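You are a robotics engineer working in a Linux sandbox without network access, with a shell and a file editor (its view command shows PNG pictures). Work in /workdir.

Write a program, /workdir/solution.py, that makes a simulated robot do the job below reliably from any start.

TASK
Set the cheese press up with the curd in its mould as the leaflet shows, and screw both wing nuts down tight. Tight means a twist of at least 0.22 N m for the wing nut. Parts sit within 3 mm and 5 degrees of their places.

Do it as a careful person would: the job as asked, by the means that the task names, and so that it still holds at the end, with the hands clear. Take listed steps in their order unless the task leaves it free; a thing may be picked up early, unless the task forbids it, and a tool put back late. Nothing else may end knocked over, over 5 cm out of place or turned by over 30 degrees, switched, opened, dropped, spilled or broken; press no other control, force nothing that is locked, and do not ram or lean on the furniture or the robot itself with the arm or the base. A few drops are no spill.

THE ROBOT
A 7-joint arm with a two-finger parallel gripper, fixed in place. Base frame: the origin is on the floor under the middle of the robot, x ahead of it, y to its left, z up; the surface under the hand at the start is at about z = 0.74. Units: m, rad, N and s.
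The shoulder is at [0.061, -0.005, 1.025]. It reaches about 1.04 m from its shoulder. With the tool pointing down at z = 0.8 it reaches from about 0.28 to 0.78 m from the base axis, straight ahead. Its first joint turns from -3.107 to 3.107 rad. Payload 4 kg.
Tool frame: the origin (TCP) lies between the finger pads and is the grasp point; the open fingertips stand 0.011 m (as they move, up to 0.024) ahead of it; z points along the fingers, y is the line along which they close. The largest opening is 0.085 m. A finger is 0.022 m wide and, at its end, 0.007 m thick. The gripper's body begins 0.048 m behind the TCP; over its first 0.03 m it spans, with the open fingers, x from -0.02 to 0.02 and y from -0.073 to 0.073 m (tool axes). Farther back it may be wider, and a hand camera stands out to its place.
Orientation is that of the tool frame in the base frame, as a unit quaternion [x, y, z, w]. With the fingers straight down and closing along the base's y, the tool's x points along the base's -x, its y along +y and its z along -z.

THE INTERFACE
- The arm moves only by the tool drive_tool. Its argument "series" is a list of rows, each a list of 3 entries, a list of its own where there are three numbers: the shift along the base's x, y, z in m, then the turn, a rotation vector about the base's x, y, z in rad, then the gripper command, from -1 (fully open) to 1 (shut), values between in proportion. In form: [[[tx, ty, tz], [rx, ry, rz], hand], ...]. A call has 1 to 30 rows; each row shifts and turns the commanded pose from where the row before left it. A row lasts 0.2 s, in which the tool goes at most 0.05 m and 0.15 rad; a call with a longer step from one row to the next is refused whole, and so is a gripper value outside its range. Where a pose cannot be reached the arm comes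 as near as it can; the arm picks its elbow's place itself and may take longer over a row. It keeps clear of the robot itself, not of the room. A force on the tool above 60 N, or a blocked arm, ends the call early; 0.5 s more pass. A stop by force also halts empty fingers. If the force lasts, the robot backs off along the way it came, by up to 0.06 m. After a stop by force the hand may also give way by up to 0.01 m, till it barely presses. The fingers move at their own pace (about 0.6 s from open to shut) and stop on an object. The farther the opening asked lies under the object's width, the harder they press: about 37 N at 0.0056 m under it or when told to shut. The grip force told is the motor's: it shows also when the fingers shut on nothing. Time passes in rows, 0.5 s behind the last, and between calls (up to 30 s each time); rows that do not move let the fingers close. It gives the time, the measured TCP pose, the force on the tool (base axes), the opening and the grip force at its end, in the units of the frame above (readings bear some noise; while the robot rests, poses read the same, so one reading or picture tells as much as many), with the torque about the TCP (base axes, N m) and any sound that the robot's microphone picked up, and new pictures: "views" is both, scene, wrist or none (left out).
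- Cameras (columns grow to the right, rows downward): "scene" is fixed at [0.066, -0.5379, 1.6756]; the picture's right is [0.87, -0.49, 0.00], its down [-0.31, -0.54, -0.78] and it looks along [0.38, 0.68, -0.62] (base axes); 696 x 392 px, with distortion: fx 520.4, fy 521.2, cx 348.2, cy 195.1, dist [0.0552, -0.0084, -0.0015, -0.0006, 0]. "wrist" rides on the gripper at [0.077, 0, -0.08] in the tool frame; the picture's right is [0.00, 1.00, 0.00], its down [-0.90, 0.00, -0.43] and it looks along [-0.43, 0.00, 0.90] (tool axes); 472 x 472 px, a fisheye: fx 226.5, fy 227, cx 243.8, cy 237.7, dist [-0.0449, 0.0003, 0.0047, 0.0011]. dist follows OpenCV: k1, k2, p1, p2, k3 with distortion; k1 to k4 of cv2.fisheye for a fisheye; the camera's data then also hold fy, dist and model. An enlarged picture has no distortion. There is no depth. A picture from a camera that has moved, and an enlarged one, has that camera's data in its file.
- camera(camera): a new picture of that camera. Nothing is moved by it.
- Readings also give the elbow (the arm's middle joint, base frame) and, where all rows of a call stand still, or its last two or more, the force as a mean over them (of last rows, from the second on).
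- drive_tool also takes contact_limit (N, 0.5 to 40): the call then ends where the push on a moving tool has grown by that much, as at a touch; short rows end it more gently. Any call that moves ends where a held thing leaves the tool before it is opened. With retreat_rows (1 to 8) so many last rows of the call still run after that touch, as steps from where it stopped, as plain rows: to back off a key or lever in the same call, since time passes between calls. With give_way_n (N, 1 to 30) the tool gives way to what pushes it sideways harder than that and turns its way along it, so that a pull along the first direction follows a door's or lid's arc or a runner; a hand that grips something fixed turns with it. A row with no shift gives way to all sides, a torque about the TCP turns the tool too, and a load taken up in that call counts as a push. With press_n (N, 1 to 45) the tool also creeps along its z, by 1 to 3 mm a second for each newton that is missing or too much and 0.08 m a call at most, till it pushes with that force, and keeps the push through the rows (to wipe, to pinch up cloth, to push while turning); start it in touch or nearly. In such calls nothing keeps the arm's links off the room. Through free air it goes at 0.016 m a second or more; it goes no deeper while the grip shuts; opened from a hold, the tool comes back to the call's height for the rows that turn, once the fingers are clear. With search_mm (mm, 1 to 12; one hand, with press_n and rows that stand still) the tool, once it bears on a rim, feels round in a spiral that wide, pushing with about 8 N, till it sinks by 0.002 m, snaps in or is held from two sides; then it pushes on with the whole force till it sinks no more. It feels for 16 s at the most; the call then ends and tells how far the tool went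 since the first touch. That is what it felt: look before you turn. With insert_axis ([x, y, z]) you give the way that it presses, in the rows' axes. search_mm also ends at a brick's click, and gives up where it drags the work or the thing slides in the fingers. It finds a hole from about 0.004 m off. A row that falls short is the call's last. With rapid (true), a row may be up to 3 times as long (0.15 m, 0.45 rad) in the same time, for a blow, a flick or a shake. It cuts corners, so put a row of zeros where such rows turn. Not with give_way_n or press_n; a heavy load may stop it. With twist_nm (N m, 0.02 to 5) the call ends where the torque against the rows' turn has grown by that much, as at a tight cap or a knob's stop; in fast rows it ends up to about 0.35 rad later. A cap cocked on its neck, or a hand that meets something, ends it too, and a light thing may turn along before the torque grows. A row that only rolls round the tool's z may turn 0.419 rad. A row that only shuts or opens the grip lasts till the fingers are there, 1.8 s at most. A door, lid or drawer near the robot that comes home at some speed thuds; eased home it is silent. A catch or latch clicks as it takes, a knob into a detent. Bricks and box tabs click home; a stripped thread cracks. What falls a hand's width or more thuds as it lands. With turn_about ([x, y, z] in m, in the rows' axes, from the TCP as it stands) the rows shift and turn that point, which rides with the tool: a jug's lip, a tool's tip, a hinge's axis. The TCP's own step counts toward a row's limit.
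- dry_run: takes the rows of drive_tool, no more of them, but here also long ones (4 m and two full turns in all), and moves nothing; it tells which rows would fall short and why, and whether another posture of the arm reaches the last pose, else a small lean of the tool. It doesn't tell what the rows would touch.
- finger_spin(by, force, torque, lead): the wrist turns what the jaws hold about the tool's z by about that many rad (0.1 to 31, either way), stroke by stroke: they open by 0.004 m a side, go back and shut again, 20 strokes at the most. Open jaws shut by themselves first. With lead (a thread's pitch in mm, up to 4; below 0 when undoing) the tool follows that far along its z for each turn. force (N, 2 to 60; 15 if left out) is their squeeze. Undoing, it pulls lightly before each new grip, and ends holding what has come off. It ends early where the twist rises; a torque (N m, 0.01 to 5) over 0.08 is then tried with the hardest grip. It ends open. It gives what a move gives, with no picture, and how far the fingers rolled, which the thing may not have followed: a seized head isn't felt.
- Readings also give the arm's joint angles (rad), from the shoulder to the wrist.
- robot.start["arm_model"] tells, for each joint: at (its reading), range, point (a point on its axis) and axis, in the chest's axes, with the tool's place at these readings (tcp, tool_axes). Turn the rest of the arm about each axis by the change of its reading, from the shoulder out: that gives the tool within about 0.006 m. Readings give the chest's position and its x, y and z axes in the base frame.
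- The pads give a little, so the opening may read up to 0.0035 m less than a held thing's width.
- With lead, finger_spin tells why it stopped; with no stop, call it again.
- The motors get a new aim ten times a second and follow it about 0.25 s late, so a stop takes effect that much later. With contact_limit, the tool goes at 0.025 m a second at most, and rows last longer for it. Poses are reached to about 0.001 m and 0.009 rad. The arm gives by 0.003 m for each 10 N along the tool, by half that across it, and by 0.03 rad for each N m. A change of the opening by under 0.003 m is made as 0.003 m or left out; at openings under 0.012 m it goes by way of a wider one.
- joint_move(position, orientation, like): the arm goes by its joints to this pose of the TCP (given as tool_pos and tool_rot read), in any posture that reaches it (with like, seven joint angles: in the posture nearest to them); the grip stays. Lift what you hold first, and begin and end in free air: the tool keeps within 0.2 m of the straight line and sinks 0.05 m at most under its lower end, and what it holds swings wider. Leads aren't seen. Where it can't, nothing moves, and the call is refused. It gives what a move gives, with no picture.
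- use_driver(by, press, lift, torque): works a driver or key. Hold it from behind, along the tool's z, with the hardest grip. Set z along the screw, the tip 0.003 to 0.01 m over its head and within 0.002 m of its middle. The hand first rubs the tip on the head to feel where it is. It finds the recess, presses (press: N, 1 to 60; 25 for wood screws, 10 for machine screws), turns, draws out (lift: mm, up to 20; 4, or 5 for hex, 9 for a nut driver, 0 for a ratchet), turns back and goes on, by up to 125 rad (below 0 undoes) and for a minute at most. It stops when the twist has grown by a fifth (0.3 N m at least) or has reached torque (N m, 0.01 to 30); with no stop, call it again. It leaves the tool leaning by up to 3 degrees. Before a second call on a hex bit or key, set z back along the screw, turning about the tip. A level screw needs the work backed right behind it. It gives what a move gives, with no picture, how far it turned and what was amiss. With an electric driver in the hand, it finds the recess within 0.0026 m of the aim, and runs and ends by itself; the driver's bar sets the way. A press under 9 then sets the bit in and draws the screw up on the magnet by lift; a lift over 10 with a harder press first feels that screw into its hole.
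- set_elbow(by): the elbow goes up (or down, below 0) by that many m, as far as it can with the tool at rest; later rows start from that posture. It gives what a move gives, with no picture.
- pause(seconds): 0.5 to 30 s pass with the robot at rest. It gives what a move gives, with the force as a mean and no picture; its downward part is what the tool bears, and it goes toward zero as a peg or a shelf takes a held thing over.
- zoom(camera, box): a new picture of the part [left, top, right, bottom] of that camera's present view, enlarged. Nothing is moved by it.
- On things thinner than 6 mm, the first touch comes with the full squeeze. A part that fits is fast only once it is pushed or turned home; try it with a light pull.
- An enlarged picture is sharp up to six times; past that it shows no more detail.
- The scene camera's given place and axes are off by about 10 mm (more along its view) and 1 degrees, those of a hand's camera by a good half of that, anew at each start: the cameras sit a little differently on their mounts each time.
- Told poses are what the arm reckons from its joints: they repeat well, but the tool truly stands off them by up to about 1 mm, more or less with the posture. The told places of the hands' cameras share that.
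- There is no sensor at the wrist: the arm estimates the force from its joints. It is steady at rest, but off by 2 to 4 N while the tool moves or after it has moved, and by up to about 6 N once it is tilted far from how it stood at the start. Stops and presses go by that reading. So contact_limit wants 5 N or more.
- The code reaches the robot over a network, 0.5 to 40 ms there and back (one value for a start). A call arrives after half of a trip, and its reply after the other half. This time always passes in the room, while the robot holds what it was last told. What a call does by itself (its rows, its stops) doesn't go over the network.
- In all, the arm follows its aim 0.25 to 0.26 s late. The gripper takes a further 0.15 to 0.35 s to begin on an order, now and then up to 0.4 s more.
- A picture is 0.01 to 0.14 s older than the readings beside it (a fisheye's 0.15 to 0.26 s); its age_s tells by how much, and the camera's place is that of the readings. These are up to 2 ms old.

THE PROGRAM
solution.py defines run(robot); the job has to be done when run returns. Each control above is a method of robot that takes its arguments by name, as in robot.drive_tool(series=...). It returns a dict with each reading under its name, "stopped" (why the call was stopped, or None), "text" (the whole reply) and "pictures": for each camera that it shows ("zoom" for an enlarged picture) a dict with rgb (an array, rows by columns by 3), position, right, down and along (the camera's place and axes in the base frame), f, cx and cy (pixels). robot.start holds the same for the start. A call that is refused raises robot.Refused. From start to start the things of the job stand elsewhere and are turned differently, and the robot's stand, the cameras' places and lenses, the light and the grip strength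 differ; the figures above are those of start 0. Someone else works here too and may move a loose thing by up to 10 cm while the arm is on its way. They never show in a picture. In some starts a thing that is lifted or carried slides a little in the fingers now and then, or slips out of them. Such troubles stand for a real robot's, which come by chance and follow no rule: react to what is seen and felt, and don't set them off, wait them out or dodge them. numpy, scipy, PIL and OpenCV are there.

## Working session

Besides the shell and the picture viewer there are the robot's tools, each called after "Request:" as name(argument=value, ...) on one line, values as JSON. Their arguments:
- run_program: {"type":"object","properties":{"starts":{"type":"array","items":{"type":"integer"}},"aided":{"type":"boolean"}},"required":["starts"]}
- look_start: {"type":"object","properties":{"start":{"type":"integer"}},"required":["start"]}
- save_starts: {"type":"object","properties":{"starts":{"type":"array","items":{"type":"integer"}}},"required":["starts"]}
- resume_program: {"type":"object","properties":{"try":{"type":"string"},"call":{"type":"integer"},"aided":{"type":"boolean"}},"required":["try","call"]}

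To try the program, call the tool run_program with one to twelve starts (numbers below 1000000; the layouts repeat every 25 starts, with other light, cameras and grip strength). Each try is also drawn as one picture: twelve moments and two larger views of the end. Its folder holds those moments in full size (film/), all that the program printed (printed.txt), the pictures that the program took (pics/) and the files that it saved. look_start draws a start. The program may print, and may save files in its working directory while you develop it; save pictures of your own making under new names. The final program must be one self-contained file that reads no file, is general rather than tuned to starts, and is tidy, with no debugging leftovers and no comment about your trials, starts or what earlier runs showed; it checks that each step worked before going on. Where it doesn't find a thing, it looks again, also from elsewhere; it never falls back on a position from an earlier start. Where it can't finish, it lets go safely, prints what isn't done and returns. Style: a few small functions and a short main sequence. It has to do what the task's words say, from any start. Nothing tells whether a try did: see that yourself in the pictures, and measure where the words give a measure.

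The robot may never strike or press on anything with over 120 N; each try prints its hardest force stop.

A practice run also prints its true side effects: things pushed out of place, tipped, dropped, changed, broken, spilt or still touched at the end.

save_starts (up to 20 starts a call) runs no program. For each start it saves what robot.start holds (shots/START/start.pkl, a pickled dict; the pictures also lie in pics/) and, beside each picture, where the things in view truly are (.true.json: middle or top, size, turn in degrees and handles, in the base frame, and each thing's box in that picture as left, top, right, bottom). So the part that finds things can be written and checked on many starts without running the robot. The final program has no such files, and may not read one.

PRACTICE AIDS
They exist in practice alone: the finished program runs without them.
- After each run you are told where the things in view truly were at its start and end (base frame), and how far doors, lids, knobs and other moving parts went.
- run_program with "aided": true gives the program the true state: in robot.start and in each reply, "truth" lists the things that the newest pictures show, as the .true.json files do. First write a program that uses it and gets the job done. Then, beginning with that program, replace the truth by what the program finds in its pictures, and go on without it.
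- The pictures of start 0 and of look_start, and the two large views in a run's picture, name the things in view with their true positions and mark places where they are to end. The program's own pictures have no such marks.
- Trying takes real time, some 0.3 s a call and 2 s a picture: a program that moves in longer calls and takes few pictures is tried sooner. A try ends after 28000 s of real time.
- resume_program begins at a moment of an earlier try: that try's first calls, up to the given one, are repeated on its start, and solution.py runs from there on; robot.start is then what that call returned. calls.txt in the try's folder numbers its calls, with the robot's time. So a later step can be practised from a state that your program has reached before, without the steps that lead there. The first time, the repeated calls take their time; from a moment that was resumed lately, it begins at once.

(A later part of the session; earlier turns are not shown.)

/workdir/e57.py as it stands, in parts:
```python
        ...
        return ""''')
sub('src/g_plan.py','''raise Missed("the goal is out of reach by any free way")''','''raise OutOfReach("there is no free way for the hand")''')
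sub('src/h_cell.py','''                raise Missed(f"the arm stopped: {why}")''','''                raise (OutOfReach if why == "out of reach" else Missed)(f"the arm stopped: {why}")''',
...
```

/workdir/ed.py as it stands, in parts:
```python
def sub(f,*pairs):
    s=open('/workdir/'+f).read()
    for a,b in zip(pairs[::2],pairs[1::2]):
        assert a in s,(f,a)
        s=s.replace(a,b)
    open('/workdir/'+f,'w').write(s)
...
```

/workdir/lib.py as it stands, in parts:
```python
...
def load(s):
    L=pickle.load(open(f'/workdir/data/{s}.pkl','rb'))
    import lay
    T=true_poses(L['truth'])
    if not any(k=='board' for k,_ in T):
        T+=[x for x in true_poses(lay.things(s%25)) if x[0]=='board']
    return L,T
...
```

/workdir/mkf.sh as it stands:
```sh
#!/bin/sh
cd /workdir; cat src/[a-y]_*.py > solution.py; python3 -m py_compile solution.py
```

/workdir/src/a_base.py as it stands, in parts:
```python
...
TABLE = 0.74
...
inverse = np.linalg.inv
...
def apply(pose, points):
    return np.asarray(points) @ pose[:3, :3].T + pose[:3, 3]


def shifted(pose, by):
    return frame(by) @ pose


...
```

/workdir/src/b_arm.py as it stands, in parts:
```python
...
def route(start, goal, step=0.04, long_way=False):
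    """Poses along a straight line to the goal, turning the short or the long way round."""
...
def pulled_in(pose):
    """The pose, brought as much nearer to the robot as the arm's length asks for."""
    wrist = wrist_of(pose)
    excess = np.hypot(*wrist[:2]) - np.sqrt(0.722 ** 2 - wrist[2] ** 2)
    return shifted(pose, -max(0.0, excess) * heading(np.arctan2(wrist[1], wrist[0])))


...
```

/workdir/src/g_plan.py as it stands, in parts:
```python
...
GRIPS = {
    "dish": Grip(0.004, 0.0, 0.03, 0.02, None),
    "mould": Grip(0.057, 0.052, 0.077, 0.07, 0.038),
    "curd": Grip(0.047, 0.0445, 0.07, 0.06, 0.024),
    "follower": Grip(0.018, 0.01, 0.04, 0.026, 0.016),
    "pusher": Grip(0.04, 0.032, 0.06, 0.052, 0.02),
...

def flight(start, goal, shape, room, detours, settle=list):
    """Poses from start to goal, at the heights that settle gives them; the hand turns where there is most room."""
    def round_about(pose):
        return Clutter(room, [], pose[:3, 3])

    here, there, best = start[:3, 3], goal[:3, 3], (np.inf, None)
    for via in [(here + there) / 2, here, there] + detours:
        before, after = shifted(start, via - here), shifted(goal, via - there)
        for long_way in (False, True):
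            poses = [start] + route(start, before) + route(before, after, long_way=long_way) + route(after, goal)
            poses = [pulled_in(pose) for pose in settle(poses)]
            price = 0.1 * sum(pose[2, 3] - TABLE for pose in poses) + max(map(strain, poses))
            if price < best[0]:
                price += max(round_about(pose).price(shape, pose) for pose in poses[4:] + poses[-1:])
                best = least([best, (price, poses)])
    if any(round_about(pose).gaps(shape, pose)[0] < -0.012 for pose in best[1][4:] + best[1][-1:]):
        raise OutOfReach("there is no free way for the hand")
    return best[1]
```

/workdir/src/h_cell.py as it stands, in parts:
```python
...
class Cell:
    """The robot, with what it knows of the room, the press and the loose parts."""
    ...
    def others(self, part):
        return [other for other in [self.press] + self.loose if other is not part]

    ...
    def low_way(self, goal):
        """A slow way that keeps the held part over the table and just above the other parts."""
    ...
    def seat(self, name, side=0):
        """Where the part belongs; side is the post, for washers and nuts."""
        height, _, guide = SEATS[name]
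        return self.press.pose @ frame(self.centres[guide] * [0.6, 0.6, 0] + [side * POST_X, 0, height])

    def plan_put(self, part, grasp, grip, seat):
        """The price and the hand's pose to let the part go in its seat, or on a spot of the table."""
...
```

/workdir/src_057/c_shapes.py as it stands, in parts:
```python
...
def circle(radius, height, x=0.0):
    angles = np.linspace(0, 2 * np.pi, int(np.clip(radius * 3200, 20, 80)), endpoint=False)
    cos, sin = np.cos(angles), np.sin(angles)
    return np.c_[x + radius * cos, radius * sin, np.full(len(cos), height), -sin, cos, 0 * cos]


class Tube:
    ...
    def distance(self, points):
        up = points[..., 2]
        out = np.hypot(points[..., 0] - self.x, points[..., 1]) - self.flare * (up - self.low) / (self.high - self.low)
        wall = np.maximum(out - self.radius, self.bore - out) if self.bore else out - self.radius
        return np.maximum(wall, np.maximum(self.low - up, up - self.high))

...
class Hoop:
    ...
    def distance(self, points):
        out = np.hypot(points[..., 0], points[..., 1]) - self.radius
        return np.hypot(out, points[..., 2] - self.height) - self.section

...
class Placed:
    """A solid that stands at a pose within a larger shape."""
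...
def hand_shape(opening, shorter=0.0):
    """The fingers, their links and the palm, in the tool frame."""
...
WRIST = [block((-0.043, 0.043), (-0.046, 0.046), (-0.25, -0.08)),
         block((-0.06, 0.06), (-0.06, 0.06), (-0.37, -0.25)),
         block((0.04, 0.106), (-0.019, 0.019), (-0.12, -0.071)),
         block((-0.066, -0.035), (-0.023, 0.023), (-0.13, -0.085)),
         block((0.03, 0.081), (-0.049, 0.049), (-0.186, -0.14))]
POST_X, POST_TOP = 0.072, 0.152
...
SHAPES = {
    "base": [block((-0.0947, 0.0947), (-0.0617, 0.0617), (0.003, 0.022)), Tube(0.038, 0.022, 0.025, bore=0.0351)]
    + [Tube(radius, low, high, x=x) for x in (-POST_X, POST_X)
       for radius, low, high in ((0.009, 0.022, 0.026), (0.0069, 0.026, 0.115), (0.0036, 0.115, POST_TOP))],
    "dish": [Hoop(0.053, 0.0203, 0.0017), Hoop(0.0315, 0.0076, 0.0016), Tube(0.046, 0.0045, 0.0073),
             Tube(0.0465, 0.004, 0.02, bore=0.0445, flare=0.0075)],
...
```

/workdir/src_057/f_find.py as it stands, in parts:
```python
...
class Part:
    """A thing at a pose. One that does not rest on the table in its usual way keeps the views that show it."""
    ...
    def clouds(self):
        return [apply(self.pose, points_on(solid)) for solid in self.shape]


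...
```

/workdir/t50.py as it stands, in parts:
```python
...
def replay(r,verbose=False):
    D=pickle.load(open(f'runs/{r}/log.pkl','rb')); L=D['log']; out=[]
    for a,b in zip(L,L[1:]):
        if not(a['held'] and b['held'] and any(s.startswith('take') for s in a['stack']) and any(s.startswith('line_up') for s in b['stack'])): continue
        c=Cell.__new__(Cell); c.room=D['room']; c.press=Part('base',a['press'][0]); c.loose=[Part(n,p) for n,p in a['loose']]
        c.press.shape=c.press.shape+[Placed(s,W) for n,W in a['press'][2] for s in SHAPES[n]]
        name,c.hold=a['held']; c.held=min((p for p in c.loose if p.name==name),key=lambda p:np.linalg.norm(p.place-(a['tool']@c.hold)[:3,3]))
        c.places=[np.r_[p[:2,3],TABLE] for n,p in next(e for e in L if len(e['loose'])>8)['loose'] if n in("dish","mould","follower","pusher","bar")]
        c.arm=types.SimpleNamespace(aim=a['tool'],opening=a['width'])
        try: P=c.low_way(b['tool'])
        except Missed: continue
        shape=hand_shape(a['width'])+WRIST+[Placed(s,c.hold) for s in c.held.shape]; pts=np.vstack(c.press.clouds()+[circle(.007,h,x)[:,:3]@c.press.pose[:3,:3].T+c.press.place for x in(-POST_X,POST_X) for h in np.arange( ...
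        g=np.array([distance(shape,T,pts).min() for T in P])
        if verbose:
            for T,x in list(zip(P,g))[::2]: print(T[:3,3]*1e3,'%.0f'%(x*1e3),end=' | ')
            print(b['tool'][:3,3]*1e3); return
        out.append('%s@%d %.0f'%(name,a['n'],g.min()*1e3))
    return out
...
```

Request:
run_program(starts=[101], aided=true)

```text
start 101: the program ran to its end; ended at 117 s after 91 calls; force stops 0; side effects: press dish is still touched; picture: runs/058_start101/film.png
truly, at the start (base frame, m): press base middle [0.637, 0.363, 0.816], turned 63.0 degrees; whey dish middle [0.66, 0.55, 0.751], turned -90.0 degrees; cheese mould middle [0.539, 0.525, 0.77], turned -83.0 degrees; curd middle [0.67, 0.656, 0.759], turned 80.0 degrees; follower disc middle [0.659, 0.133, 0.758], turned 127.0 degrees; pusher block middle [0.584, 0.18, 0.758], turned -98.0 degrees; press bar middle [0.432, 0.361, 0.749], turned -117.0 degrees; thick washer middle [0.496, 0.132, 0.744], turned -12.0 degrees; thick washer middle [0.384, 0.215, 0.744], turned -92.0 degrees; wing nut middle [0.474, 0.224, 0.748], turned 165.0 degrees; wing nut middle [0.427, 0.103, 0.748], turned -147.0 degrees; tea towel middle [0.569, -0.057, 0.76], its own corners [[0.41, -0.069, 0.741], [0.56, -0.119, 0.741], [0.665, 0.028, 0.741], [0.613, -0.011, 0.768]], 20% lying open; blue mailer left inner wall middle [0.509, -0.253, 0.741], turned to -0.0 degrees (shut 90.0, open 0.0); blue mailer left wall top middle [0.509, -0.288, 0.741], turned to -0.0 degrees (shut 90.0, open 0.0); fudge box middle [0.685, -0.245, 0.75], turned -2.0 degrees; blue mailer left outer wall middle [0.509, -0.324, 0.741], turned to -0.0 degrees (shut 90.0, open 0.0)
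truly, at the end (base frame, m): press base middle [0.646, 0.352, 0.816], turned 56.0 degrees; whey dish middle [0.631, 0.355, 0.926], turned 170.0 degrees; cheese mould middle [0.539, 0.525, 0.77], turned -83.0 degrees; curd middle [0.67, 0.656, 0.759], turned 80.0 degrees; follower disc middle [0.659, 0.133, 0.758], turned 127.0 degrees; pusher block middle [0.584, 0.18, 0.758], turned -98.0 degrees; press bar middle [0.432, 0.361, 0.749], turned -117.0 degrees; thick washer middle [0.384, 0.215, 0.744], turned -92.0 degrees; cheese press leaflet middle [0.851, 0.371, 0.873], turned -90.0 degrees; curd board middle [0.433, 0.55, 0.744], turned 90.0 degrees
truly, parts that move: blue mailer left inner wall turns from 90 (shut) to 0 (open) degrees: -0 at the start, -0 to -0 on the way, -0 at the end; blue mailer left wall top turns from 90 (shut) to 0 (open) degrees: -0 at the start, -0 to -0 on the way, -0 at the end; blue mailer left outer wall turns from 90 (shut) to 0 (open) degrees: -0 at the start, -0 to -0 on the way, -0 at the end; blue mailer left front ear turns from 90 (shut) to 0 (open) degrees: -0 at the start, -0 to -0 on the way, -0 at the end
[620. 509. 772.] 26/92 [([0.637, 0.363], 63.0), ([0.661, 0.55, 0.751], 0)] [-0.3, 0.0, 1.4]
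[619. 509. 819.] 26/92 [([0.637, 0.363], 63.0), ([0.66, 0.549, 0.798], 0)] [-1.4, 1.0, 0.0]
[620. 509. 866.] 26/92 [([0.637, 0.363], 63.0), ([0.661, 0.55, 0.846], 0)] [-0.9, -0.4, -0.6]
[620. 510. 914.] 26/93 [([0.637, 0.363], 63.0), ([0.66, 0.55, 0.893], 1)] [0.4, -1.9, -1.4]
[633. 523. 936.] 25/92 [([0.637, 0.363], 63.0), ([0.674, 0.564, 0.915], 1)] [-0.7, -0.8, 0.4]
[659. 551. 917.] 26/92 [([0.637, 0.363], 63.0), ([0.7, 0.591, 0.897], 0)] [-1.2, -2.2, -1.2]
[658. 550. 896.] 21/75 [([0.637, 0.363], 63.0), ([0.707, 0.578, 0.871], 5)] [-0.1, -1.7, 0.8]
[646. 537. 877.] 18/62 [([0.637, 0.363], 63.0), ([0.698, 0.552, 0.849], 8)] [-0.4, -0.6, 0.5]
[631. 521. 858.] 17/47 [([0.637, 0.363], 63.0), ([0.685, 0.521, 0.829], 10)] [2.4, 1.0, -0.9]
[610. 500. 859.] 17/28 [([0.639, 0.358], 61.0), ([0.66, 0.482, 0.831], 8)] [0.2, 8.7, 0.0]
[596. 481. 886.] 18/20 [([0.646, 0.352], 56.0), ([0.645, 0.458, 0.855], 12)] [-1.3, 3.8, -2.6]
[591. 465. 928.] 19/18 [([0.646, 0.352], 56.0), ([0.639, 0.439, 0.9], 9)] [0.7, -1.4, 0.1]
[576. 447. 951.] 22/7 [([0.646, 0.352], 56.0), ([0.62, 0.411, 0.925], 7)] [1.7, -0.1, -0.8]
[571. 423. 946.] 26/-7 [([0.646, 0.352], 56.0), ([0.606, 0.376, 0.926], 8)] [0.3, -0.6, 0.4]
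[597. 402. 947.] 26/-4 [([0.646, 0.352], 56.0), ([0.631, 0.355, 0.926], 8)] [-0.6, -1.4, -0.9]
```

```bash
cd /workdir && cat > e58.py <<'E'
from ed import *
sub('src/g_plan.py','''            poses = [pulled_in(pose) for pose in settle(poses)]
''','''            poses = within_reach(within_reach(poses))
''','''    def round_about(pose):
''','''    def within_reach(poses):
        """A pose that is pulled in may come over the press, and then needs a second pass."""
        return [pulled_in(pose) for pose in settle(poses)]

    def round_about(pose):
''')
E
python3 e58.py; cat > t51.py <<'E'
from lib import *
import types
new_flight=flight
src=open('src_057/g_plan.py').read(); exec(src[src.index('def flight'):]); old_flight=flight
def dense(part):
    pts=part.clouds()
    if part.name=='base': pts+=[apply(part.pose,circle(.007,h,x)[::3,:3]) for x in(-POST_X,POST_X) for h in np.arange(.03,.115,.005)]
    return np.vstack(pts)
def replay(r):
    global flight
    D=pickle.load(open(f'{r}/log.pkl','rb')); L=D['log']; out=[]
    for a,b in zip(L,L[1:]):
        if not(a['held'] and b['held'] and any(s.startswith('take') for s in a['stack']) and any(s.startswith('line_up') for s in b['stack'])): continue
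        c=Cell.__new__(Cell); c.room=D['room']; c.press=Part('base',a['press'][0]); c.loose=[Part(n,p) for n,p in a['loose']]; c.barred=[]; c.centres={'base':0*Z}
        c.press.shape=c.press.shape+[Placed(s,W) for n,W in a['press'][2] for s in SHAPES[n]]; c.centres.update({n:W[:3,3] for n,W in a['press'][2]})
        name,c.hold=a['held']; c.held=min((p for p in c.loose if p.name==name),key=lambda p:np.linalg.norm(p.place-(a['tool']@c.hold)[:3,3]))
        c.places=[np.r_[p[:2,3],TABLE] for n,p in next(e for e in L if len(e['loose'])>8)['loose'] if n in("dish","mould","follower","pusher","bar")]
        c.arm=types.SimpleNamespace(aim=a['tool'],opening=GRIPS[name].tight)
        side=np.sign((inverse(c.press.pose)@b['tool']@c.hold)[0,3]) if name in('nut','washer') else 0
        goal=c.plan_put(c.held,inverse(c.hold),GRIPS[name],c.seat(name,side))[1]
        shape=hand_shape(a['width'])+WRIST+[Placed(s,c.hold) for s in c.held.shape]; pts=np.vstack([dense(p) for p in c.others(c.held) if p.name!='board'])
        res=[]
        for flight in (old_flight,new_flight):
            try: P=[a['tool']]+c.low_way(goal)
            except Missed: res.append(-99); continue
            g=np.array([distance(shape,T,pts).min() for T in P])*1e3
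            res.append(round(g[3:].min()) if g[3:].min()<g[0]-1 else 50)
        out.append((r[5:].replace('_start',':'),name,a['n'],*res))
    return out
R=sorted(glob.glob('runs/043*')+glob.glob('runs/05[2567]*')); allr=[]
for r in R[int(sys.argv[1])::2]:
    try: o=replay(r)
    except FileNotFoundError: continue
    allr+=o
    for x in o:
        if min(x[3:])<10: print(x,flush=True)
print(len(allr),'carries')
E
export OMP_NUM_THREADS=1; (timeout 570 python3 t51.py 0 > /tmp/a0.txt 2>&1 &) ; timeout 560 python3 t51.py 1 > /tmp/a1.txt 2>&1; sleep 12; cat /tmp/a0.txt /tmp/a1.txt
```

```text
('043:85', 'nut', 348, 7, 7)
142 carries
140 carries
```

```bash
cd /workdir && python3 - <<'E'
s=open('t51.py').read()
i=s.index("        res=[]"); j=s.index("    return out")
s=s[:i]+'''        if name not in('dish','mould','curd','follower','pusher') and a['n']%3: continue
        cand={}
        def flight(start,goal,shape,room,detours,settle):
            here,there=start[:3,3],goal[:3,3]
            for k,via in enumerate([(here+there)/2,here,there]+detours):
                before,after=shifted(start,via-here),shifted(goal,via-there)
                P=[start]+route(start,before)+route(before,after)+route(after,goal)
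                one=[pulled_in(p) for p in settle(P)]; two=[pulled_in(p) for p in settle(one)]
                if max(np.linalg.norm((p-q)[:2,3]) for p,q in zip(P,one))>0.002: cand[k]=(one,two)
            return [start]
        c.low_way(goal); pts=dense(c.press)[::2]; g0=distance(shape,a['tool'],pts).min()*1e3
        for k,pair in cand.items():
            res=[]
            for P in pair:
                P=[pulled_in(p) for leg in zip([a['tool']]+P,P) for p in route(*leg,0.012)]
                res.append(round(min(distance(shape,T,pts).min() for T in P)*1e3))
            out.append((r[5:].replace('_start',':'),name,'%d/%d/g%.0f'%(a['n'],k,g0),*res))
'''+s[j:]
s=s.replace("        if min(x[3:])<10: print(x,flush=True)\nprint(len(allr),'carries')","        if x[4]<8 or (x[0]=='057:101' and x[3]<8): print(x,flush=True)\nprint(len(allr),'paths; under 3 mm: old',sum(x[3]<3 for x in allr),'new',sum(x[4]<3 for x in allr))")
open('t52.py','w').write(s)
E
export OMP_NUM_THREADS=1; (timeout 570 python3 t52.py 0 > /tmp/a0.txt 2>&1 &) ; timeout 560 python3 t52.py 1 > /tmp/a1.txt 2>&1; sleep 15; tail -n 14 /tmp/a0.txt /tmp/a1.txt
```

```text
==> /tmp/a0.txt <==
0 paths; under 3 mm: old 0 new 0

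==> /tmp/a1.txt <==
0 paths; under 3 mm: old 0 new 0
```

```bash
cd /workdir && sed -i 's/^import types/import types,lib/; s/            try: P=\[a\[.tool.\]\]+c.low_way(goal)/            lib.flight=flight\n&/' t51.py && sed -i 's/^import types/import types,lib/; s/        c.low_way(goal); pts/        lib.flight=flight; c.low_way(goal); pts/' t52.py; export OMP_NUM_THREADS=1; (timeout 570 sh -c 'python3 t51.py 0; python3 t52.py 0' > /tmp/a0.txt 2>&1 &) ; timeout 560 sh -c 'python3 t51.py 1; python3 t52.py 1' > /tmp/a1.txt 2>&1; sleep 15; tail -n 16 /tmp/a0.txt /tmp/a1.txt
```

```text
==> /tmp/a0.txt <==
('043:85', 'nut', 348, 7, 7)
('057:101', 'dish', 62, -1, 50)
142 carries
('043:76', 'dish', '113/0/g-1', -1, -1)
('043:76', 'dish', '113/1/g-1', -1, -1)
('043:76', 'dish', '113/2/g-1', -1, -1)
('043:76', 'dish', '113/3/g-1', -1, -1)
('043:76', 'dish', '113/4/g-1', -1, -1)
('043:76', 'dish', '113/5/g-1', -1, -1)
('043:76', 'dish', '113/6/g-1', -1, -1)
('043:76', 'dish', '113/7/g-1', -2, -2)
('043:85', 'nut', '348/3/g18', 7, 7)
('055:21', 'dish', '61/3/g6', 5, 5)
('056:21', 'dish', '61/3/g5', 5, 5)
('057:101', 'dish', '62/3/g16', -1, 21)
203 paths; under 3 mm: old 18 new 8

==> /tmp/a1.txt <==
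140 carries
('043:80', 'dish', '61/1/g7', 7, 7)
('043:80', 'dish', '61/3/g7', 7, 7)
('043:80', 'dish', '61/4/g7', 7, 7)
('055:19', 'dish', '61/1/g4', 6, 6)
('055:19', 'dish', '61/3/g4', -1, 6)
('055:19', 'dish', '61/4/g4', 6, 6)
('056:19', 'dish', '61/1/g4', 6, 6)
('056:19', 'dish', '61/3/g4', -1, 6)
('056:19', 'dish', '61/4/g4', 6, 6)
197 paths; under 3 mm: old 24 new 0
```

```bash
cd /workdir && awk 'length>120 {print FILENAME": "FNR}' src/*.py; ./mkf.sh && cp -r src src_058 && cp solution.py final_059.py && md5sum solution.py && wc -l solution.py && python3 -m pyflakes solution.py 2>&1 | head -5; grep -n -i "truth\|pickle\|start [0-9]\|trial run\|debug" solution.py
```

```text
82c65649a26263f3c48cb02459581335  solution.py
1828 solution.py
python3.13: No module named pyflakes
```

Request:
run_program(starts=[226,252,279,305,469,496])

```text
start 226: the program ran to its end; ended at 1287 s after 780 calls; force stops 0; side effects: none; picture: runs/059_start226/film.png
truly, at the start (base frame, m): press base middle [0.637, 0.363, 0.816], turned 64.0 degrees; whey dish middle [0.66, 0.55, 0.751], turned -90.0 degrees; cheese mould middle [0.539, 0.526, 0.77], turned -83.0 degrees; curd middle [0.67, 0.656, 0.759], turned 80.0 degrees; follower disc middle [0.659, 0.133, 0.758], turned 127.0 degrees; pusher block middle [0.584, 0.18, 0.758], turned -98.0 degrees; press bar middle [0.432, 0.361, 0.749], turned -117.0 degrees; thick washer middle [0.496, 0.132, 0.744], turned -12.0 degrees; thick washer middle [0.384, 0.215, 0.744], turned -92.0 degrees; wing nut middle [0.473, 0.225, 0.748], turned 165.0 degrees; wing nut middle [0.427, 0.103, 0.748], turned -147.0 degrees; tea towel middle [0.57, -0.057, 0.76], its own corners [[0.41, -0.069, 0.741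], [0.56, -0.119, 0.741], [0.665, 0.028, 0.741], [0.613, -0.011, 0.768]], 20% lying open
truly, at the end (base frame, m): press base middle [0.636, 0.363, 0.816], turned 64.0 degrees; whey dish middle [0.637, 0.363, 0.773], turned 170.0 degrees; cheese mould middle [0.637, 0.362, 0.799], turned -1.0 degrees; follower disc middle [0.637, 0.362, 0.825], turned -168.0 degrees; pusher block middle [0.637, 0.362, 0.837], turned 175.0 degrees; press bar middle [0.637, 0.363, 0.864], turned -116.0 degrees; thick washer middle [0.605, 0.299, 0.877], turned -25.0 degrees; thick washer middle [0.669, 0.427, 0.877], turned 1.0 degrees; wing nut middle [0.604, 0.299, 0.892], turned 175.0 degrees; wing nut middle [0.669, 0.428, 0.892], turned 52.0 degrees; cheese press leaflet middle [0.851, 0.371, 0.873], turned -90.0 degrees; curd board middle [0.433, 0.55, 0.744], turned 90.0 degrees
truly, parts that move: blue mailer left inner wall turns from 90 (shut) to 0 (open) degrees: -0 at the start, -0 to -0 on the way, -0 at the end; blue mailer left wall top turns from 90 (shut) to 0 (open) degrees: -0 at the start, -0 to -0 on the way, -0 at the end
The press is set up and both wing nuts are tight.

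start 252: the program ran to its end; ended at 1498 s after 915 calls; force stops 0; side effects: none; picture: runs/059_start252/film.png
truly, at the start (base frame, m): press base middle [0.578, 0.336, 0.816], turned -172.0 degrees; whey dish middle [0.547, 0.526, 0.751], turned -21.0 degrees; cheese mould middle [0.543, 0.647, 0.77], turned -71.0 degrees; curd middle [0.367, 0.524, 0.764], turned 9.0 degrees; follower disc middle [0.435, 0.301, 0.758], turned 0.0 degrees; pusher block middle [0.454, 0.21, 0.758], turned 90.0 degrees; press bar middle [0.351, 0.32, 0.749], turned 75.0 degrees; thick washer middle [0.426, 0.387, 0.744], turned 177.0 degrees; thick washer middle [0.597, 0.153, 0.744], turned 46.0 degrees; wing nut middle [0.597, 0.216, 0.748], turned -62.0 degrees; wing nut middle [0.679, 0.126, 0.748], turned -125.0 degrees; tea towel middle [0.52, -0.057, 0.76], its own corners [[0.36, -0.069, 0.741], [0.51, -0.119, 0.741], [0.615, 0.028, 0.741], [0.563, -0.011, 0.768]], 20% lying open; fudge box middle [0.635, -0.245, 0.75], turned -2.0 degrees; blue mailer left inner wall middle [0.459, -0.253, 0.741], turned to -0.0 degrees (shut 90.0, open 0.0); blue mailer left wall top middle [0.459, -0.288, 0.741], turned to -0.0 degrees (shut 90.0, open 0.0); blue mailer left outer wall middle [0.459, -0.324, 0.741], turned to -0.0 degrees (shut 90.0, open 0.0)
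truly, at the end (base frame, m): press base middle [0.578, 0.336, 0.816], turned -172.0 degrees; whey dish middle [0.578, 0.335, 0.773], turned -73.0 degrees; cheese mould middle [0.578, 0.336, 0.799], turned -62.0 degrees; curd middle [0.578, 0.334, 0.788], turned 74.0 degrees; follower disc middle [0.579, 0.337, 0.825], turned 23.0 degrees; pusher block middle [0.579, 0.337, 0.837], turned 129.0 degrees; press bar middle [0.578, 0.337, 0.864], turned 7.0 degrees; thick washer middle [0.506, 0.327, 0.877], turned -57.0 degrees; thick washer middle [0.648, 0.346, 0.877], turned -21.0 degrees; wing nut middle [0.506, 0.327, 0.892], turned -161.0 degrees; wing nut middle [0.649, 0.346, 0.892], turned 169.0 degrees; cheese press leaflet middle [0.799, 0.407, 0.873], turned -91.0 degrees; curd board middle [0.396, 0.476, 0.744], turned 84.0 degrees
truly, parts that move: blue mailer left inner wall turns from 90 (shut) to 0 (open) degrees: -0 at the start, -0 to -0 on the way, -0 at the end; blue mailer left wall top turns from 90 (shut) to 0 (open) degrees: -0 at the start, -0 to -0 on the way, -0 at the end; blue mailer left outer wall turns from 90 (shut) to 0 (open) degrees: -0 at the start, -0 to -0 on the way, -0 at the end
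the curd does not stay in the fingers; trying again
The press is set up and both wing nuts are tight.

start 279: the program ran to its end; ended at 1352 s after 798 calls; force stops 0; side effects: none; picture: runs/059_start279/film.png
truly, at the start (base frame, m): press base middle [0.579, 0.312, 0.816], turned -69.0 degrees; whey dish middle [0.632, 0.601, 0.751], turned -8.0 degrees; cheese mould middle [0.544, 0.476, 0.77], turned 163.0 degrees; curd middle [0.474, 0.595, 0.759], turned 136.0 degrees; follower disc middle [0.689, 0.074, 0.758], turned -88.0 degrees; pusher block middle [0.711, 0.341, 0.758], turned 78.0 degrees; press bar middle [0.442, 0.281, 0.749], turned 98.0 degrees; thick washer middle [0.574, 0.1, 0.744], turned 103.0 degrees; thick washer middle [0.391, 0.151, 0.744], turned -32.0 degrees; wing nut middle [0.504, 0.132, 0.748], turned -24.0 degrees; wing nut middle [0.403, 0.076, 0.748], turned -104.0 degrees; curd board middle [0.433, 0.5, 0.744], turned 90.0 degrees; cheese press leaflet middle [0.847, 0.33, 0.873], turned -90.0 degrees
truly, at the end (base frame, m): press base middle [0.579, 0.312, 0.816], turned -69.0 degrees; whey dish middle [0.58, 0.313, 0.773], turned -32.0 degrees; cheese mould middle [0.581, 0.313, 0.799], turned -122.0 degrees; follower disc middle [0.58, 0.313, 0.825], turned -22.0 degrees; pusher block middle [0.58, 0.313, 0.837], turned 158.0 degrees; press bar middle [0.58, 0.312, 0.864], turned -69.0 degrees; thick washer middle [0.605, 0.245, 0.877], turned -41.0 degrees; thick washer middle [0.554, 0.379, 0.877], turned -25.0 degrees; wing nut middle [0.605, 0.245, 0.892], turned 167.0 degrees; wing nut middle [0.553, 0.38, 0.892], turned -165.0 degrees; curd board middle [0.433, 0.5, 0.744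], turned 90.0 degrees; cheese press leaflet middle [0.847, 0.33, 0.873], turned -90.0 degrees
truly, parts that move: blue mailer left inner wall turns from 90 (shut) to 0 (open) degrees: -0 at the start, -0 to -0 on the way, -0 at the end; blue mailer left wall top turns from 90 (shut) to 0 (open) degrees: -0 at the start, -0 to -0 on the way, -0 at the end
The press is set up and both wing nuts are tight.

start 305: the program ran to its end; ended at 1374 s after 815 calls; force stops 0; side effects: none; picture: runs/059_start305/film.png
truly, at the start (base frame, m): press base middle [0.552, 0.416, 0.816], turned -86.0 degrees; whey dish middle [0.594, 0.608, 0.751], turned -101.0 degrees; cheese mould middle [0.48, 0.621, 0.77], turned 95.0 degrees; curd middle [0.402, 0.345, 0.759], turned 0.0 degrees; follower disc middle [0.636, 0.208, 0.758], turned -91.0 degrees; pusher block middle [0.446, 0.181, 0.758], turned 60.0 degrees; press bar middle [0.47, 0.261, 0.749], turned -173.0 degrees; thick washer middle [0.419, 0.474, 0.744], turned -128.0 degrees; thick washer middle [0.609, 0.281, 0.744], turned 127.0 degrees; wing nut middle [0.368, 0.181, 0.748], turned 87.0 degrees; wing nut middle [0.406, 0.124, 0.748], turned 167.0 degrees; tea towel middle [0.52, -0.007, 0.76], its own corners [[0.36, -0.019, 0.741], [0.51, -0.069, 0.741], [0.615, 0.078, 0.741], [0.563, 0.039, 0.768]], 20% lying open; fudge box middle [0.635, -0.195, 0.75], turned -2.0 degrees; blue mailer left inner wall middle [0.459, -0.203, 0.741], turned to -0.0 degrees (shut 90.0, open 0.0); blue mailer left wall top middle [0.459, -0.238, 0.741], turned to -0.0 degrees (shut 90.0, open 0.0); blue mailer left outer wall middle [0.459, -0.274, 0.741], turned to -0.0 degrees (shut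 90.0, open 0.0)
truly, at the end (base frame, m): press base middle [0.554, 0.415, 0.816], turned -89.0 degrees; whey dish middle [0.554, 0.415, 0.773], turned -158.0 degrees; cheese mould middle [0.555, 0.416, 0.799], turned 111.0 degrees; follower disc middle [0.556, 0.415, 0.825], turned -90.0 degrees; pusher block middle [0.556, 0.415, 0.837], turned -44.0 degrees; press bar middle [0.555, 0.415, 0.864], turned -89.0 degrees; thick washer middle [0.553, 0.487, 0.877], turned -35.0 degrees; thick washer middle [0.554, 0.343, 0.877], turned 128.0 degrees; wing nut middle [0.555, 0.343, 0.892], turned 177.0 degrees; wing nut middle [0.553, 0.487, 0.892], turned 42.0 degrees; cheese press leaflet middle [0.797, 0.43, 0.873], turned -90.0 degrees; curd board middle [0.383, 0.6, 0.744], turned 90.0 degrees
truly, parts that move: blue mailer left inner wall turns from 90 (shut) to 0 (open) degrees: -0 at the start, -0 to -0 on the way, -0 at the end; blue mailer left wall top turns from 90 (shut) to 0 (open) degrees: -0 at the start, -0 to -0 on the way, -0 at the end; blue mailer left outer wall turns from 90 (shut) to 0 (open) degrees: -0 at the start, -0 to -0 on the way, -0 at the end; blue mailer left front ear turns from 90 (shut) to 0 (open) degrees: -0 at the start, -0 to -0 on the way, -0 at the end
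the washer has left the fingers; trying again
The press is set up and both wing nuts are tight.

start 469: the program ran to its end; ended at 1259 s after 770 calls; force stops 0; side effects: none; picture: runs/059_start469/film.png
truly, at the start (base frame, m): press base middle [0.56, 0.418, 0.816], turned -92.0 degrees; whey dish middle [0.598, 0.634, 0.751], turned 74.0 degrees; cheese mould middle [0.481, 0.602, 0.77], turned -86.0 degrees; curd middle [0.42, 0.494, 0.759], turned -18.0 degrees; follower disc middle [0.639, 0.271, 0.758], turned -82.0 degrees; pusher block middle [0.544, 0.244, 0.758], turned -93.0 degrees; press bar middle [0.391, 0.295, 0.749], turned 98.0 degrees; thick washer middle [0.661, 0.452, 0.744], turned -28.0 degrees; thick washer middle [0.421, 0.432, 0.744], turned 167.0 degrees; wing nut middle [0.452, 0.313, 0.748], turned -105.0 degrees; wing nut middle [0.627, 0.172, 0.748], turned -144.0 degrees; curd board middle [0.383, 0.6, 0.744], turned 90.0 degrees
truly, at the end (base frame, m): press base middle [0.56, 0.418, 0.816], turned -92.0 degrees; whey dish middle [0.56, 0.417, 0.773], turned -2.0 degrees; cheese mould middle [0.56, 0.417, 0.799], turned -75.0 degrees; follower disc middle [0.559, 0.418, 0.825], turned -84.0 degrees; pusher block middle [0.559, 0.419, 0.837], turned 9.0 degrees; press bar middle [0.56, 0.418, 0.864], turned -92.0 degrees; thick washer middle [0.557, 0.347, 0.877], turned 0.0 degrees; thick washer middle [0.563, 0.49, 0.877], turned -105.0 degrees; wing nut middle [0.557, 0.346, 0.892], turned -180.0 degrees; wing nut middle [0.562, 0.49, 0.892], turned 66.0 degrees; cheese press leaflet middle [0.797, 0.414, 0.873], turned -92.0 degrees; curd board middle [0.383, 0.6, 0.744], turned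 90.0 degrees
The press is set up and both wing nuts are tight.

start 496: the program ran to its end; ended at 1334 s after 805 calls; force stops 0; side effects: none; picture: runs/059_start496/film.png
truly, at the start (base frame, m): press base middle [0.573, 0.309, 0.816], turned 104.0 degrees; whey dish middle [0.618, 0.52, 0.751], turned -87.0 degrees; cheese mould middle [0.5, 0.492, 0.77], turned -73.0 degrees; curd middle [0.446, 0.413, 0.759], turned 3.0 degrees; follower disc middle [0.625, 0.097, 0.758], turned -88.0 degrees; pusher block middle [0.415, 0.113, 0.758], turned -62.0 degrees; press bar middle [0.359, 0.337, 0.749], turned -93.0 degrees; thick washer middle [0.323, 0.155, 0.744], turned -134.0 degrees; thick washer middle [0.453, 0.246, 0.744], turned -103.0 degrees; wing nut middle [0.526, 0.101, 0.748], turned 91.0 degrees; wing nut middle [0.556, 0.039, 0.748], turned -122.0 degrees; tea towel middle [0.52, -0.107, 0.76], its own corners [[0.36, -0.119, 0.741], [0.51, -0.169, 0.741], [0.615, -0.022, 0.741], [0.563, -0.061, 0.768]], 20% lying open; curd board middle [0.383, 0.5, 0.744], turned 90.0 degrees
truly, at the end (base frame, m): press base middle [0.573, 0.309, 0.816], turned 104.0 degrees; whey dish middle [0.573, 0.308, 0.773], turned -147.0 degrees; cheese mould middle [0.574, 0.308, 0.799], turned 60.0 degrees; follower disc middle [0.574, 0.308, 0.825], turned -164.0 degrees; pusher block middle [0.574, 0.308, 0.837], turned 102.0 degrees; press bar middle [0.573, 0.309, 0.864], turned -76.0 degrees; thick washer middle [0.556, 0.378, 0.877], turned 133.0 degrees; thick washer middle [0.59, 0.239, 0.877], turned -105.0 degrees; wing nut middle [0.59, 0.239, 0.892], turned 164.0 degrees; wing nut middle [0.556, 0.379, 0.892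], turned 48.0 degrees; cheese press leaflet middle [0.797, 0.33, 0.873], turned -90.0 degrees; curd board middle [0.383, 0.5, 0.744], turned 90.0 degrees
truly, parts that move: blue mailer left outer wall turns from 90 (shut) to 0 (open) degrees: -0 at the start, -0 to -0 on the way, -0 at the end; blue mailer left back ear turns from 90 (shut) to 0 (open) degrees: 0 at the start, 0 to 0 on the way, 0 at the end
the bar is out of the fingers' reach; trying again
The press is set up and both wing nuts are tight.
```

```bash
cd /workdir && md5sum solution.py final_059.py && ls -d runs/06* 2>/dev/null; for r in 252 496; do ls runs/059_start$r/pics | grep png | sed 's/_zoom.png//g; s/_wrist.png/w/g' | sed -n '28,100p' | tr '\n' ' '; echo; done
```

```text
82c65649a26263f3c48cb02459581335  solution.py
82c65649a26263f3c48cb02459581335  final_059.py
114 120 125 131 135 140 147 252 255 258 261 265 268 271 277 283 304 309 313 320 323 327 333 338 343 347 354 357 361 367 372 377 381 388 391 395 400 406 411 413 417 419 426 429 433 438 446 452 456 462 465 470 475 482 488 492 498 501 505 511 518 530 535 542 547 551 558 561 746 749 754 759 767 
114 120 125 131 135 140 146 168 174 178 185 188 193 198 204 210 214 221 224 228 234 239 245 249 255 259 263 268 278 281 284 288 291 294 297 303 308 313 319 321 325 327 333 336 342 347 355 359 363 369 372 377 382 389 396 400 406 409 414 419 426 432 436 442 445 634 637 642 647 654 661 665 671 
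```

Request:
run_program(starts=[200,331,358,384,410,437])

```text
start 200: the program ran to its end; ended at 1743 s after 1007 calls; force stops 0; side effects: none; picture: runs/060_start200/film.png
truly, at the start (base frame, m): press base middle [0.631, 0.327, 0.816], turned 69.0 degrees; whey dish middle [0.654, 0.563, 0.751], turned 24.0 degrees; cheese mould middle [0.532, 0.498, 0.77], turned 93.0 degrees; curd middle [0.531, 0.576, 0.759], turned 83.0 degrees; follower disc middle [0.663, 0.083, 0.758], turned -93.0 degrees; pusher block middle [0.747, 0.079, 0.758], turned 133.0 degrees; press bar middle [0.445, 0.359, 0.749], turned -131.0 degrees; thick washer middle [0.504, 0.229, 0.744], turned 14.0 degrees; thick washer middle [0.43, 0.23, 0.744], turned -140.0 degrees; wing nut middle [0.705, 0.149, 0.748], turned -6.0 degrees; wing nut middle [0.579, 0.174, 0.748], turned -180.0 degrees; tea towel middle [0.569, -0.107, 0.76], its own corners [[0.41, -0.119, 0.741], [0.56, -0.169, 0.741], [0.665, -0.022, 0.741], [0.613, -0.061, 0.768]], 20% lying open; curd board middle [0.433, 0.5, 0.744], turned 90.0 degrees
truly, at the end (base frame, m): press base middle [0.631, 0.326, 0.816], turned 68.0 degrees; whey dish middle [0.632, 0.326, 0.773], turned -90.0 degrees; cheese mould middle [0.632, 0.326, 0.799], turned 85.0 degrees; follower disc middle [0.632, 0.326, 0.825], turned -10.0 degrees; pusher block middle [0.633, 0.326, 0.837], turned 156.0 degrees; press bar middle [0.632, 0.326, 0.864], turned -112.0 degrees; thick washer middle [0.605, 0.259, 0.877], turned 107.0 degrees; thick washer middle [0.658, 0.392, 0.877], turned -131.0 degrees; wing nut middle [0.604, 0.259, 0.892], turned 165.0 degrees; wing nut middle [0.658, 0.393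, 0.892], turned -125.0 degrees; cheese press leaflet middle [0.851, 0.341, 0.873], turned -91.0 degrees; curd board middle [0.433, 0.5, 0.744], turned 90.0 degrees
truly, parts that move: blue mailer left inner wall turns from 90 (shut) to 0 (open) degrees: -0 at the start, -0 to -0 on the way, -0 at the end; blue mailer left wall top turns from 90 (shut) to 0 (open) degrees: -0 at the start, -0 to -0 on the way, -0 at the end
the washer has left the fingers; trying again
the washer has left the fingers; trying again
a pose is out of reach; trying again
the nut has left the fingers; trying again
the nut has left the fingers; trying again
The press is set up and both wing nuts are tight.

start 331: the program ran to its end; ended at 1516 s after 888 calls; force stops 0; side effects: none; picture: runs/060_start331/film.png
truly, at the start (base frame, m): press base middle [0.558, 0.382, 0.816], turned 107.0 degrees; whey dish middle [0.606, 0.604, 0.751], turned 100.0 degrees; cheese mould middle [0.48, 0.562, 0.77], turned -99.0 degrees; curd middle [0.348, 0.541, 0.767], turned -94.0 degrees; follower disc middle [0.618, 0.197, 0.758], turned 86.0 degrees; pusher block middle [0.415, 0.138, 0.758], turned -146.0 degrees; press bar middle [0.413, 0.384, 0.749], turned 89.0 degrees; thick washer middle [0.519, 0.142, 0.744], turned -60.0 degrees; thick washer middle [0.758, 0.125, 0.744], turned 75.0 degrees; wing nut middle [0.34, 0.175, 0.748], turned -93.0 degrees; wing nut middle [0.347, 0.233, 0.748], turned -9.0 degrees; tea towel middle [0.52, -0.057, 0.76], its own corners [[0.36, -0.069, 0.741], [0.51, -0.119, 0.741], [0.615, 0.028, 0.741], [0.563, -0.011, 0.768]], 20% lying open; blue mailer left inner wall middle [0.459, -0.253, 0.741], turned to -0.0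 degrees (shut 90.0, open 0.0); blue mailer left wall top middle [0.459, -0.288, 0.741], turned to -0.0 degrees (shut 90.0, open 0.0); fudge box middle [0.635, -0.245, 0.75], turned -2.0 degrees; blue mailer left outer wall middle [0.459, -0.324, 0.741], turned to -0.0 degrees (shut 90.0, open 0.0)
truly, at the end (base frame, m): press base middle [0.559, 0.382, 0.816], turned 106.0 degrees; whey dish middle [0.559, 0.382, 0.773], turned 42.0 degrees; cheese mould middle [0.559, 0.383, 0.799], turned 27.0 degrees; follower disc middle [0.56, 0.383, 0.825], turned 27.0 degrees; pusher block middle [0.56, 0.382, 0.837], turned -100.0 degrees; press bar middle [0.559, 0.383, 0.864], turned -74.0 degrees; thick washer middle [0.579, 0.313, 0.877], turned -44.0 degrees; thick washer middle [0.539, 0.451, 0.877], turned 106.0 degrees; wing nut middle [0.539, 0.451, 0.892], turned 50.0 degrees; wing nut middle [0.579, 0.313, 0.892], turned 176.0 degrees; curd board middle [0.383, 0.55, 0.744], turned 90.0 degrees; cheese press leaflet middle [0.797, 0.38, 0.873], turned -90.0 degrees
truly, parts that move: blue mailer left inner wall turns from 90 (shut) to 0 (open) degrees: -0 at the start, -0 to -0 on the way, -0 at the end; blue mailer left wall top turns from 90 (shut) to 0 (open) degrees: -0 at the start, -0 to -0 on the way, -0 at the end; blue mailer left outer wall turns from 90 (shut) to 0 (open) degrees: -0 at the start, -0 to -0 on the way, -0 at the end
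the bar has left the fingers; trying again
the bar has left the fingers; trying again
The press is set up and both wing nuts are tight.

start 358: the program ran to its end; ended at 1313 s after 789 calls; force stops 0; side effects: none; picture: runs/060_start358/film.png
truly, at the start (base frame, m): press base middle [0.629, 0.417, 0.816], turned -90.0 degrees; whey dish middle [0.662, 0.644, 0.751], turned -176.0 degrees; cheese mould middle [0.479, 0.49, 0.77], turned -66.0 degrees; curd middle [0.47, 0.589, 0.767], turned -167.0 degrees; follower disc middle [0.647, 0.251, 0.758], turned -131.0 degrees; pusher block middle [0.488, 0.283, 0.758], turned -168.0 degrees; press bar middle [0.401, 0.429, 0.749], turned -89.0 degrees; thick washer middle [0.77, 0.164, 0.744], turned 17.0 degrees; thick washer middle [0.489, 0.342, 0.744], turned -102.0 degrees; wing nut middle [0.571, 0.262, 0.748], turned 83.0 degrees; wing nut middle [0.431, 0.223, 0.748], turned 9.0 degrees
truly, at the end (base frame, m): press base middle [0.63, 0.416, 0.816], turned -91.0 degrees; whey dish middle [0.629, 0.417, 0.773], turned 156.0 degrees; cheese mould middle [0.63, 0.418, 0.799], turned 7.0 degrees; follower disc middle [0.63, 0.417, 0.825], turned -87.0 degrees; pusher block middle [0.63, 0.417, 0.837], turned -128.0 degrees; press bar middle [0.63, 0.417, 0.864], turned -91.0 degrees; thick washer middle [0.632, 0.489, 0.877], turned 15.0 degrees; thick washer middle [0.628, 0.345, 0.877], turned -103.0 degrees; wing nut middle [0.628, 0.344, 0.892], turned 164.0 degrees; wing nut middle [0.632, 0.488, 0.892], turned 44.0 degrees; cheese press leaflet middle [0.847, 0.43, 0.873], turned -90.0 degrees; curd board middle [0.446, 0.606, 0.744], turned 80.0 degrees
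truly, parts that move: blue mailer left inner wall turns from 90 (shut) to 0 (open) degrees: -0 at the start, -0 to -0 on the way, -0 at the end
the follower is not on the press; trying again
The press is set up and both wing nuts are tight.

start 384: the program ran to its end; ended at 1818 s after 1043 calls; force stops 0; side effects: none; picture: runs/060_start384/film.png
truly, at the start (base frame, m): press base middle [0.312, -0.576, 0.816], turned 180.0 degrees; whey dish middle [0.487, -0.667, 0.751], turned 179.0 degrees; cheese mould middle [0.399, -0.45, 0.77], turned 157.0 degrees; curd middle [0.468, -0.545, 0.759], turned -112.0 degrees; follower disc middle [0.251, -0.702, 0.758], turned 98.0 degrees; pusher block middle [0.319, -0.464, 0.758], turned 21.0 degrees; press bar middle [0.579, -0.478, 0.749], turned 94.0 degrees; thick washer middle [0.174, -0.577, 0.744], turned -161.0 degrees; thick washer middle [0.295, -0.405, 0.744], turned 2.0 degrees; wing nut middle [0.065, -0.481, 0.748], turned 145.0 degrees; wing nut middle [0.071, -0.384, 0.748], turned -19.0 degrees; tea towel middle [-0.107, -0.569, 0.76], its own corners [[-0.119, -0.41, 0.741], [-0.169, -0.56, 0.741], [-0.022, -0.665, 0.741], [-0.061, -0.613, 0.768]], 20% lying open; blue mailer left inner wall middle [-0.303, -0.509, 0.741], turned to -0.0 degrees (shut 90.0, open 0.0); blue mailer left wall top middle [-0.338, -0.509, 0.741], turned to -0.0 degrees (shut 90.0, open 0.0); blue mailer left outer wall middle [-0.374, -0.509, 0.741], turned to -0.0 degrees (shut 90.0, open 0.0); blue mailer left front ear middle [-0.387, -0.426, 0.741], turned to -0.0 degrees (shut 90.0, open 0.0)
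truly, at the end (base frame, m): press base middle [0.313, -0.575, 0.816], turned 180.0 degrees; whey dish middle [0.313, -0.575, 0.773], turned 132.0 degrees; cheese mould middle [0.312, -0.575, 0.799], turned 9.0 degrees; follower disc middle [0.312, -0.575, 0.825], turned 9.0 degrees; pusher block middle [0.313, -0.575, 0.837], turned -55.0 degrees; press bar middle [0.312, -0.575, 0.864], turned -1.0 degrees; thick washer middle [0.241, -0.575, 0.877], turned -158.0 degrees; thick washer middle [0.384, -0.576, 0.877], turned 2.0 degrees; wing nut middle [0.385, -0.575, 0.892], turned 63.0 degrees; wing nut middle [0.241, -0.575, 0.892], turned 85.0 degrees; cheese press leaflet middle [0.33, -0.847, 0.873], turned 180.0 degrees; curd board middle [0.5, -0.433, 0.744], turned 0.0 degrees; tea towel middle [-0.107, -0.569, 0.76], its own corners [[-0.119, -0.41, 0.741], [-0.169, -0.56, 0.741], [-0.022, -0.665, 0.741], [-0.061, -0.613, 0.768]], 20% lying open
truly, parts that move: blue mailer left inner wall turns from 90 (shut) to 0 (open) degrees: -0 at the start, -0 to -0 on the way, -0 at the end; blue mailer left wall top turns from 90 (shut) to 0 (open) degrees: -0 at the start, -0 to -0 on the way, -0 at the end; blue mailer left outer wall turns from 90 (shut) to 0 (open) degrees: -0 at the start, -0 to -0 on the way, -0 at the end; blue mailer left front ear turns from 90 (shut) to 0 (open) degrees: -0 at the start, -0 to -0 on the way, -0 at the end
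the mould has left the fingers; trying again
the arm stopped: stopped in row 2: the force on the tool changed by as much as was asked; the commanded pose now lies on the row's line, as far along as the tool got; trying again
the arm stopped: stopped in row 2: the force on the tool changed by as much as was asked; the commanded pose now lies on the row's line, as far along as the tool got; trying again
the nut has left the fingers; trying again
the nut has left the fingers; trying again
the nut has left the fingers; trying again
The press is set up and both wing nuts are tight.

start 410: the program ran to its end; ended at 1315 s after 775 calls; force stops 0; side effects: none; picture: runs/060_start410/film.png
truly, at the start (base frame, m): press base middle [0.539, 0.271, 0.816], turned -91.0 degrees; whey dish middle [0.591, 0.49, 0.751], turned -98.0 degrees; cheese mould middle [0.476, 0.492, 0.77], turned -81.0 degrees; curd middle [0.338, 0.495, 0.763], turned 134.0 degrees; follower disc middle [0.59, 0.111, 0.758], turned 83.0 degrees; pusher block middle [0.625, 0.035, 0.758], turned -53.0 degrees; press bar middle [0.388, 0.258, 0.749], turned -90.0 degrees; thick washer middle [0.436, 0.361, 0.744], turned -17.0 degrees; thick washer middle [0.563, 0.022, 0.744], turned -10.0 degrees; wing nut middle [0.408, 0.052, 0.748], turned 88.0 degrees; wing nut middle [0.482, 0.111, 0.748], turned 65.0 degrees; tea towel middle [0.52, -0.157, 0.76], its own corners [[0.36, -0.169, 0.741], [0.51, -0.219, 0.741], [0.615, -0.072, 0.741], [0.563, -0.111, 0.768]], 20% lying open; blue mailer left inner wall middle [0.459, -0.353, 0.741], turned to -0.0 degrees (shut 90.0, open 0.0); blue mailer left wall top middle [0.459, -0.388, 0.741], turned to -0.0 degrees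 (shut 90.0, open 0.0); fudge box middle [0.635, -0.345, 0.75], turned -2.0 degrees
truly, at the end (base frame, m): press base middle [0.539, 0.271, 0.816], turned -91.0 degrees; whey dish middle [0.538, 0.272, 0.773], turned -159.0 degrees; cheese mould middle [0.539, 0.271, 0.799], turned -23.0 degrees; follower disc middle [0.539, 0.272, 0.825], turned -9.0 degrees; pusher block middle [0.539, 0.273, 0.837], turned 140.0 degrees; press bar middle [0.538, 0.271, 0.864], turned 89.0 degrees; thick washer middle [0.541, 0.342, 0.877], turned 88.0 degrees; thick washer middle [0.537, 0.199, 0.877], turned 153.0 degrees; wing nut middle [0.54, 0.343, 0.892], turned -175.0 degrees; wing nut middle [0.537, 0.199, 0.892], turned -173.0 degrees; curd board middle [0.383, 0.45, 0.744], turned 90.0 degrees; cheese press leaflet middle [0.778, 0.207, 0.873], turned -87.0 degrees
truly, parts that move: blue mailer left inner wall turns from 90 (shut) to 0 (open) degrees: -0 at the start, -0 to -0 on the way, -0 at the end; blue mailer left wall top turns from 90 (shut) to 0 (open) degrees: -0 at the start, -0 to -0 on the way, -0 at the end
The press is set up and both wing nuts are tight.

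start 437: the program ran to its end; ended at 1329 s after 788 calls; force stops 0; side effects: none; picture: runs/060_start437/film.png
truly, at the start (base frame, m): press base middle [0.552, 0.41, 0.816], turned 168.0 degrees; whey dish middle [0.617, 0.569, 0.751], turned 6.0 degrees; cheese mould middle [0.491, 0.614, 0.77], turned -123.0 degrees; curd middle [0.335, 0.585, 0.763], turned 159.0 degrees; follower disc middle [0.586, 0.225, 0.758], turned -87.0 degrees; pusher block middle [0.361, 0.187, 0.758], turned 55.0 degrees; press bar middle [0.408, 0.36, 0.749], turned 85.0 degrees; thick washer middle [0.646, 0.234, 0.744], turned -26.0 degrees; thick washer middle [0.463, 0.194, 0.744], turned -40.0 degrees; wing nut middle [0.707, 0.139, 0.748], turned 11.0 degrees; wing nut middle [0.466, 0.119, 0.748], turned -138.0 degrees; tea towel middle [0.52, -0.057, 0.76], its own corners [[0.36, -0.069, 0.741], [0.51, -0.119, 0.741], [0.615, 0.028, 0.741], [0.563, -0.011, 0.768]], 20% lying open; blue mailer left inner wall middle [0.459, -0.253, 0.741], turned to -0.0 degrees (shut 90.0, open 0.0); fudge box middle [0.635, -0.245, 0.75], turned -2.0 degrees; blue mailer left wall top middle [0.459, -0.288, 0.741], turned to -0.0 degrees (shut 90.0, open 0.0)
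truly, at the end (base frame, m): press base middle [0.552, 0.411, 0.816], turned 168.0 degrees; whey dish middle [0.552, 0.411, 0.773], turned 23.0 degrees; cheese mould middle [0.552, 0.412, 0.799], turned 180.0 degrees; follower disc middle [0.552, 0.411, 0.825], turned 66.0 degrees; pusher block middle [0.553, 0.411, 0.837], turned -91.0 degrees; press bar middle [0.553, 0.411, 0.864], turned -13.0 degrees; thick washer middle [0.622, 0.395, 0.877], turned -54.0 degrees; thick washer middle [0.482, 0.427, 0.877], turned 22.0 degrees; wing nut middle [0.622, 0.395, 0.892], turned 171.0 degrees; wing nut middle [0.481, 0.426, 0.892], turned -173.0 degrees; curd board middle [0.383, 0.55, 0.744], turned 90.0 degrees; cheese press leaflet middle [0.793, 0.405, 0.873], turned -91.0 degrees
truly, parts that move: blue mailer left inner wall turns from 90 (shut) to 0 (open) degrees: -0 at the start, -0 to -0 on the way, -0 at the end; blue mailer left wall top turns from 90 (shut) to 0 (open) degrees: -0 at the start, -0 to -0 on the way, -0 at the end
The press is set up and both wing nuts are tight.
```

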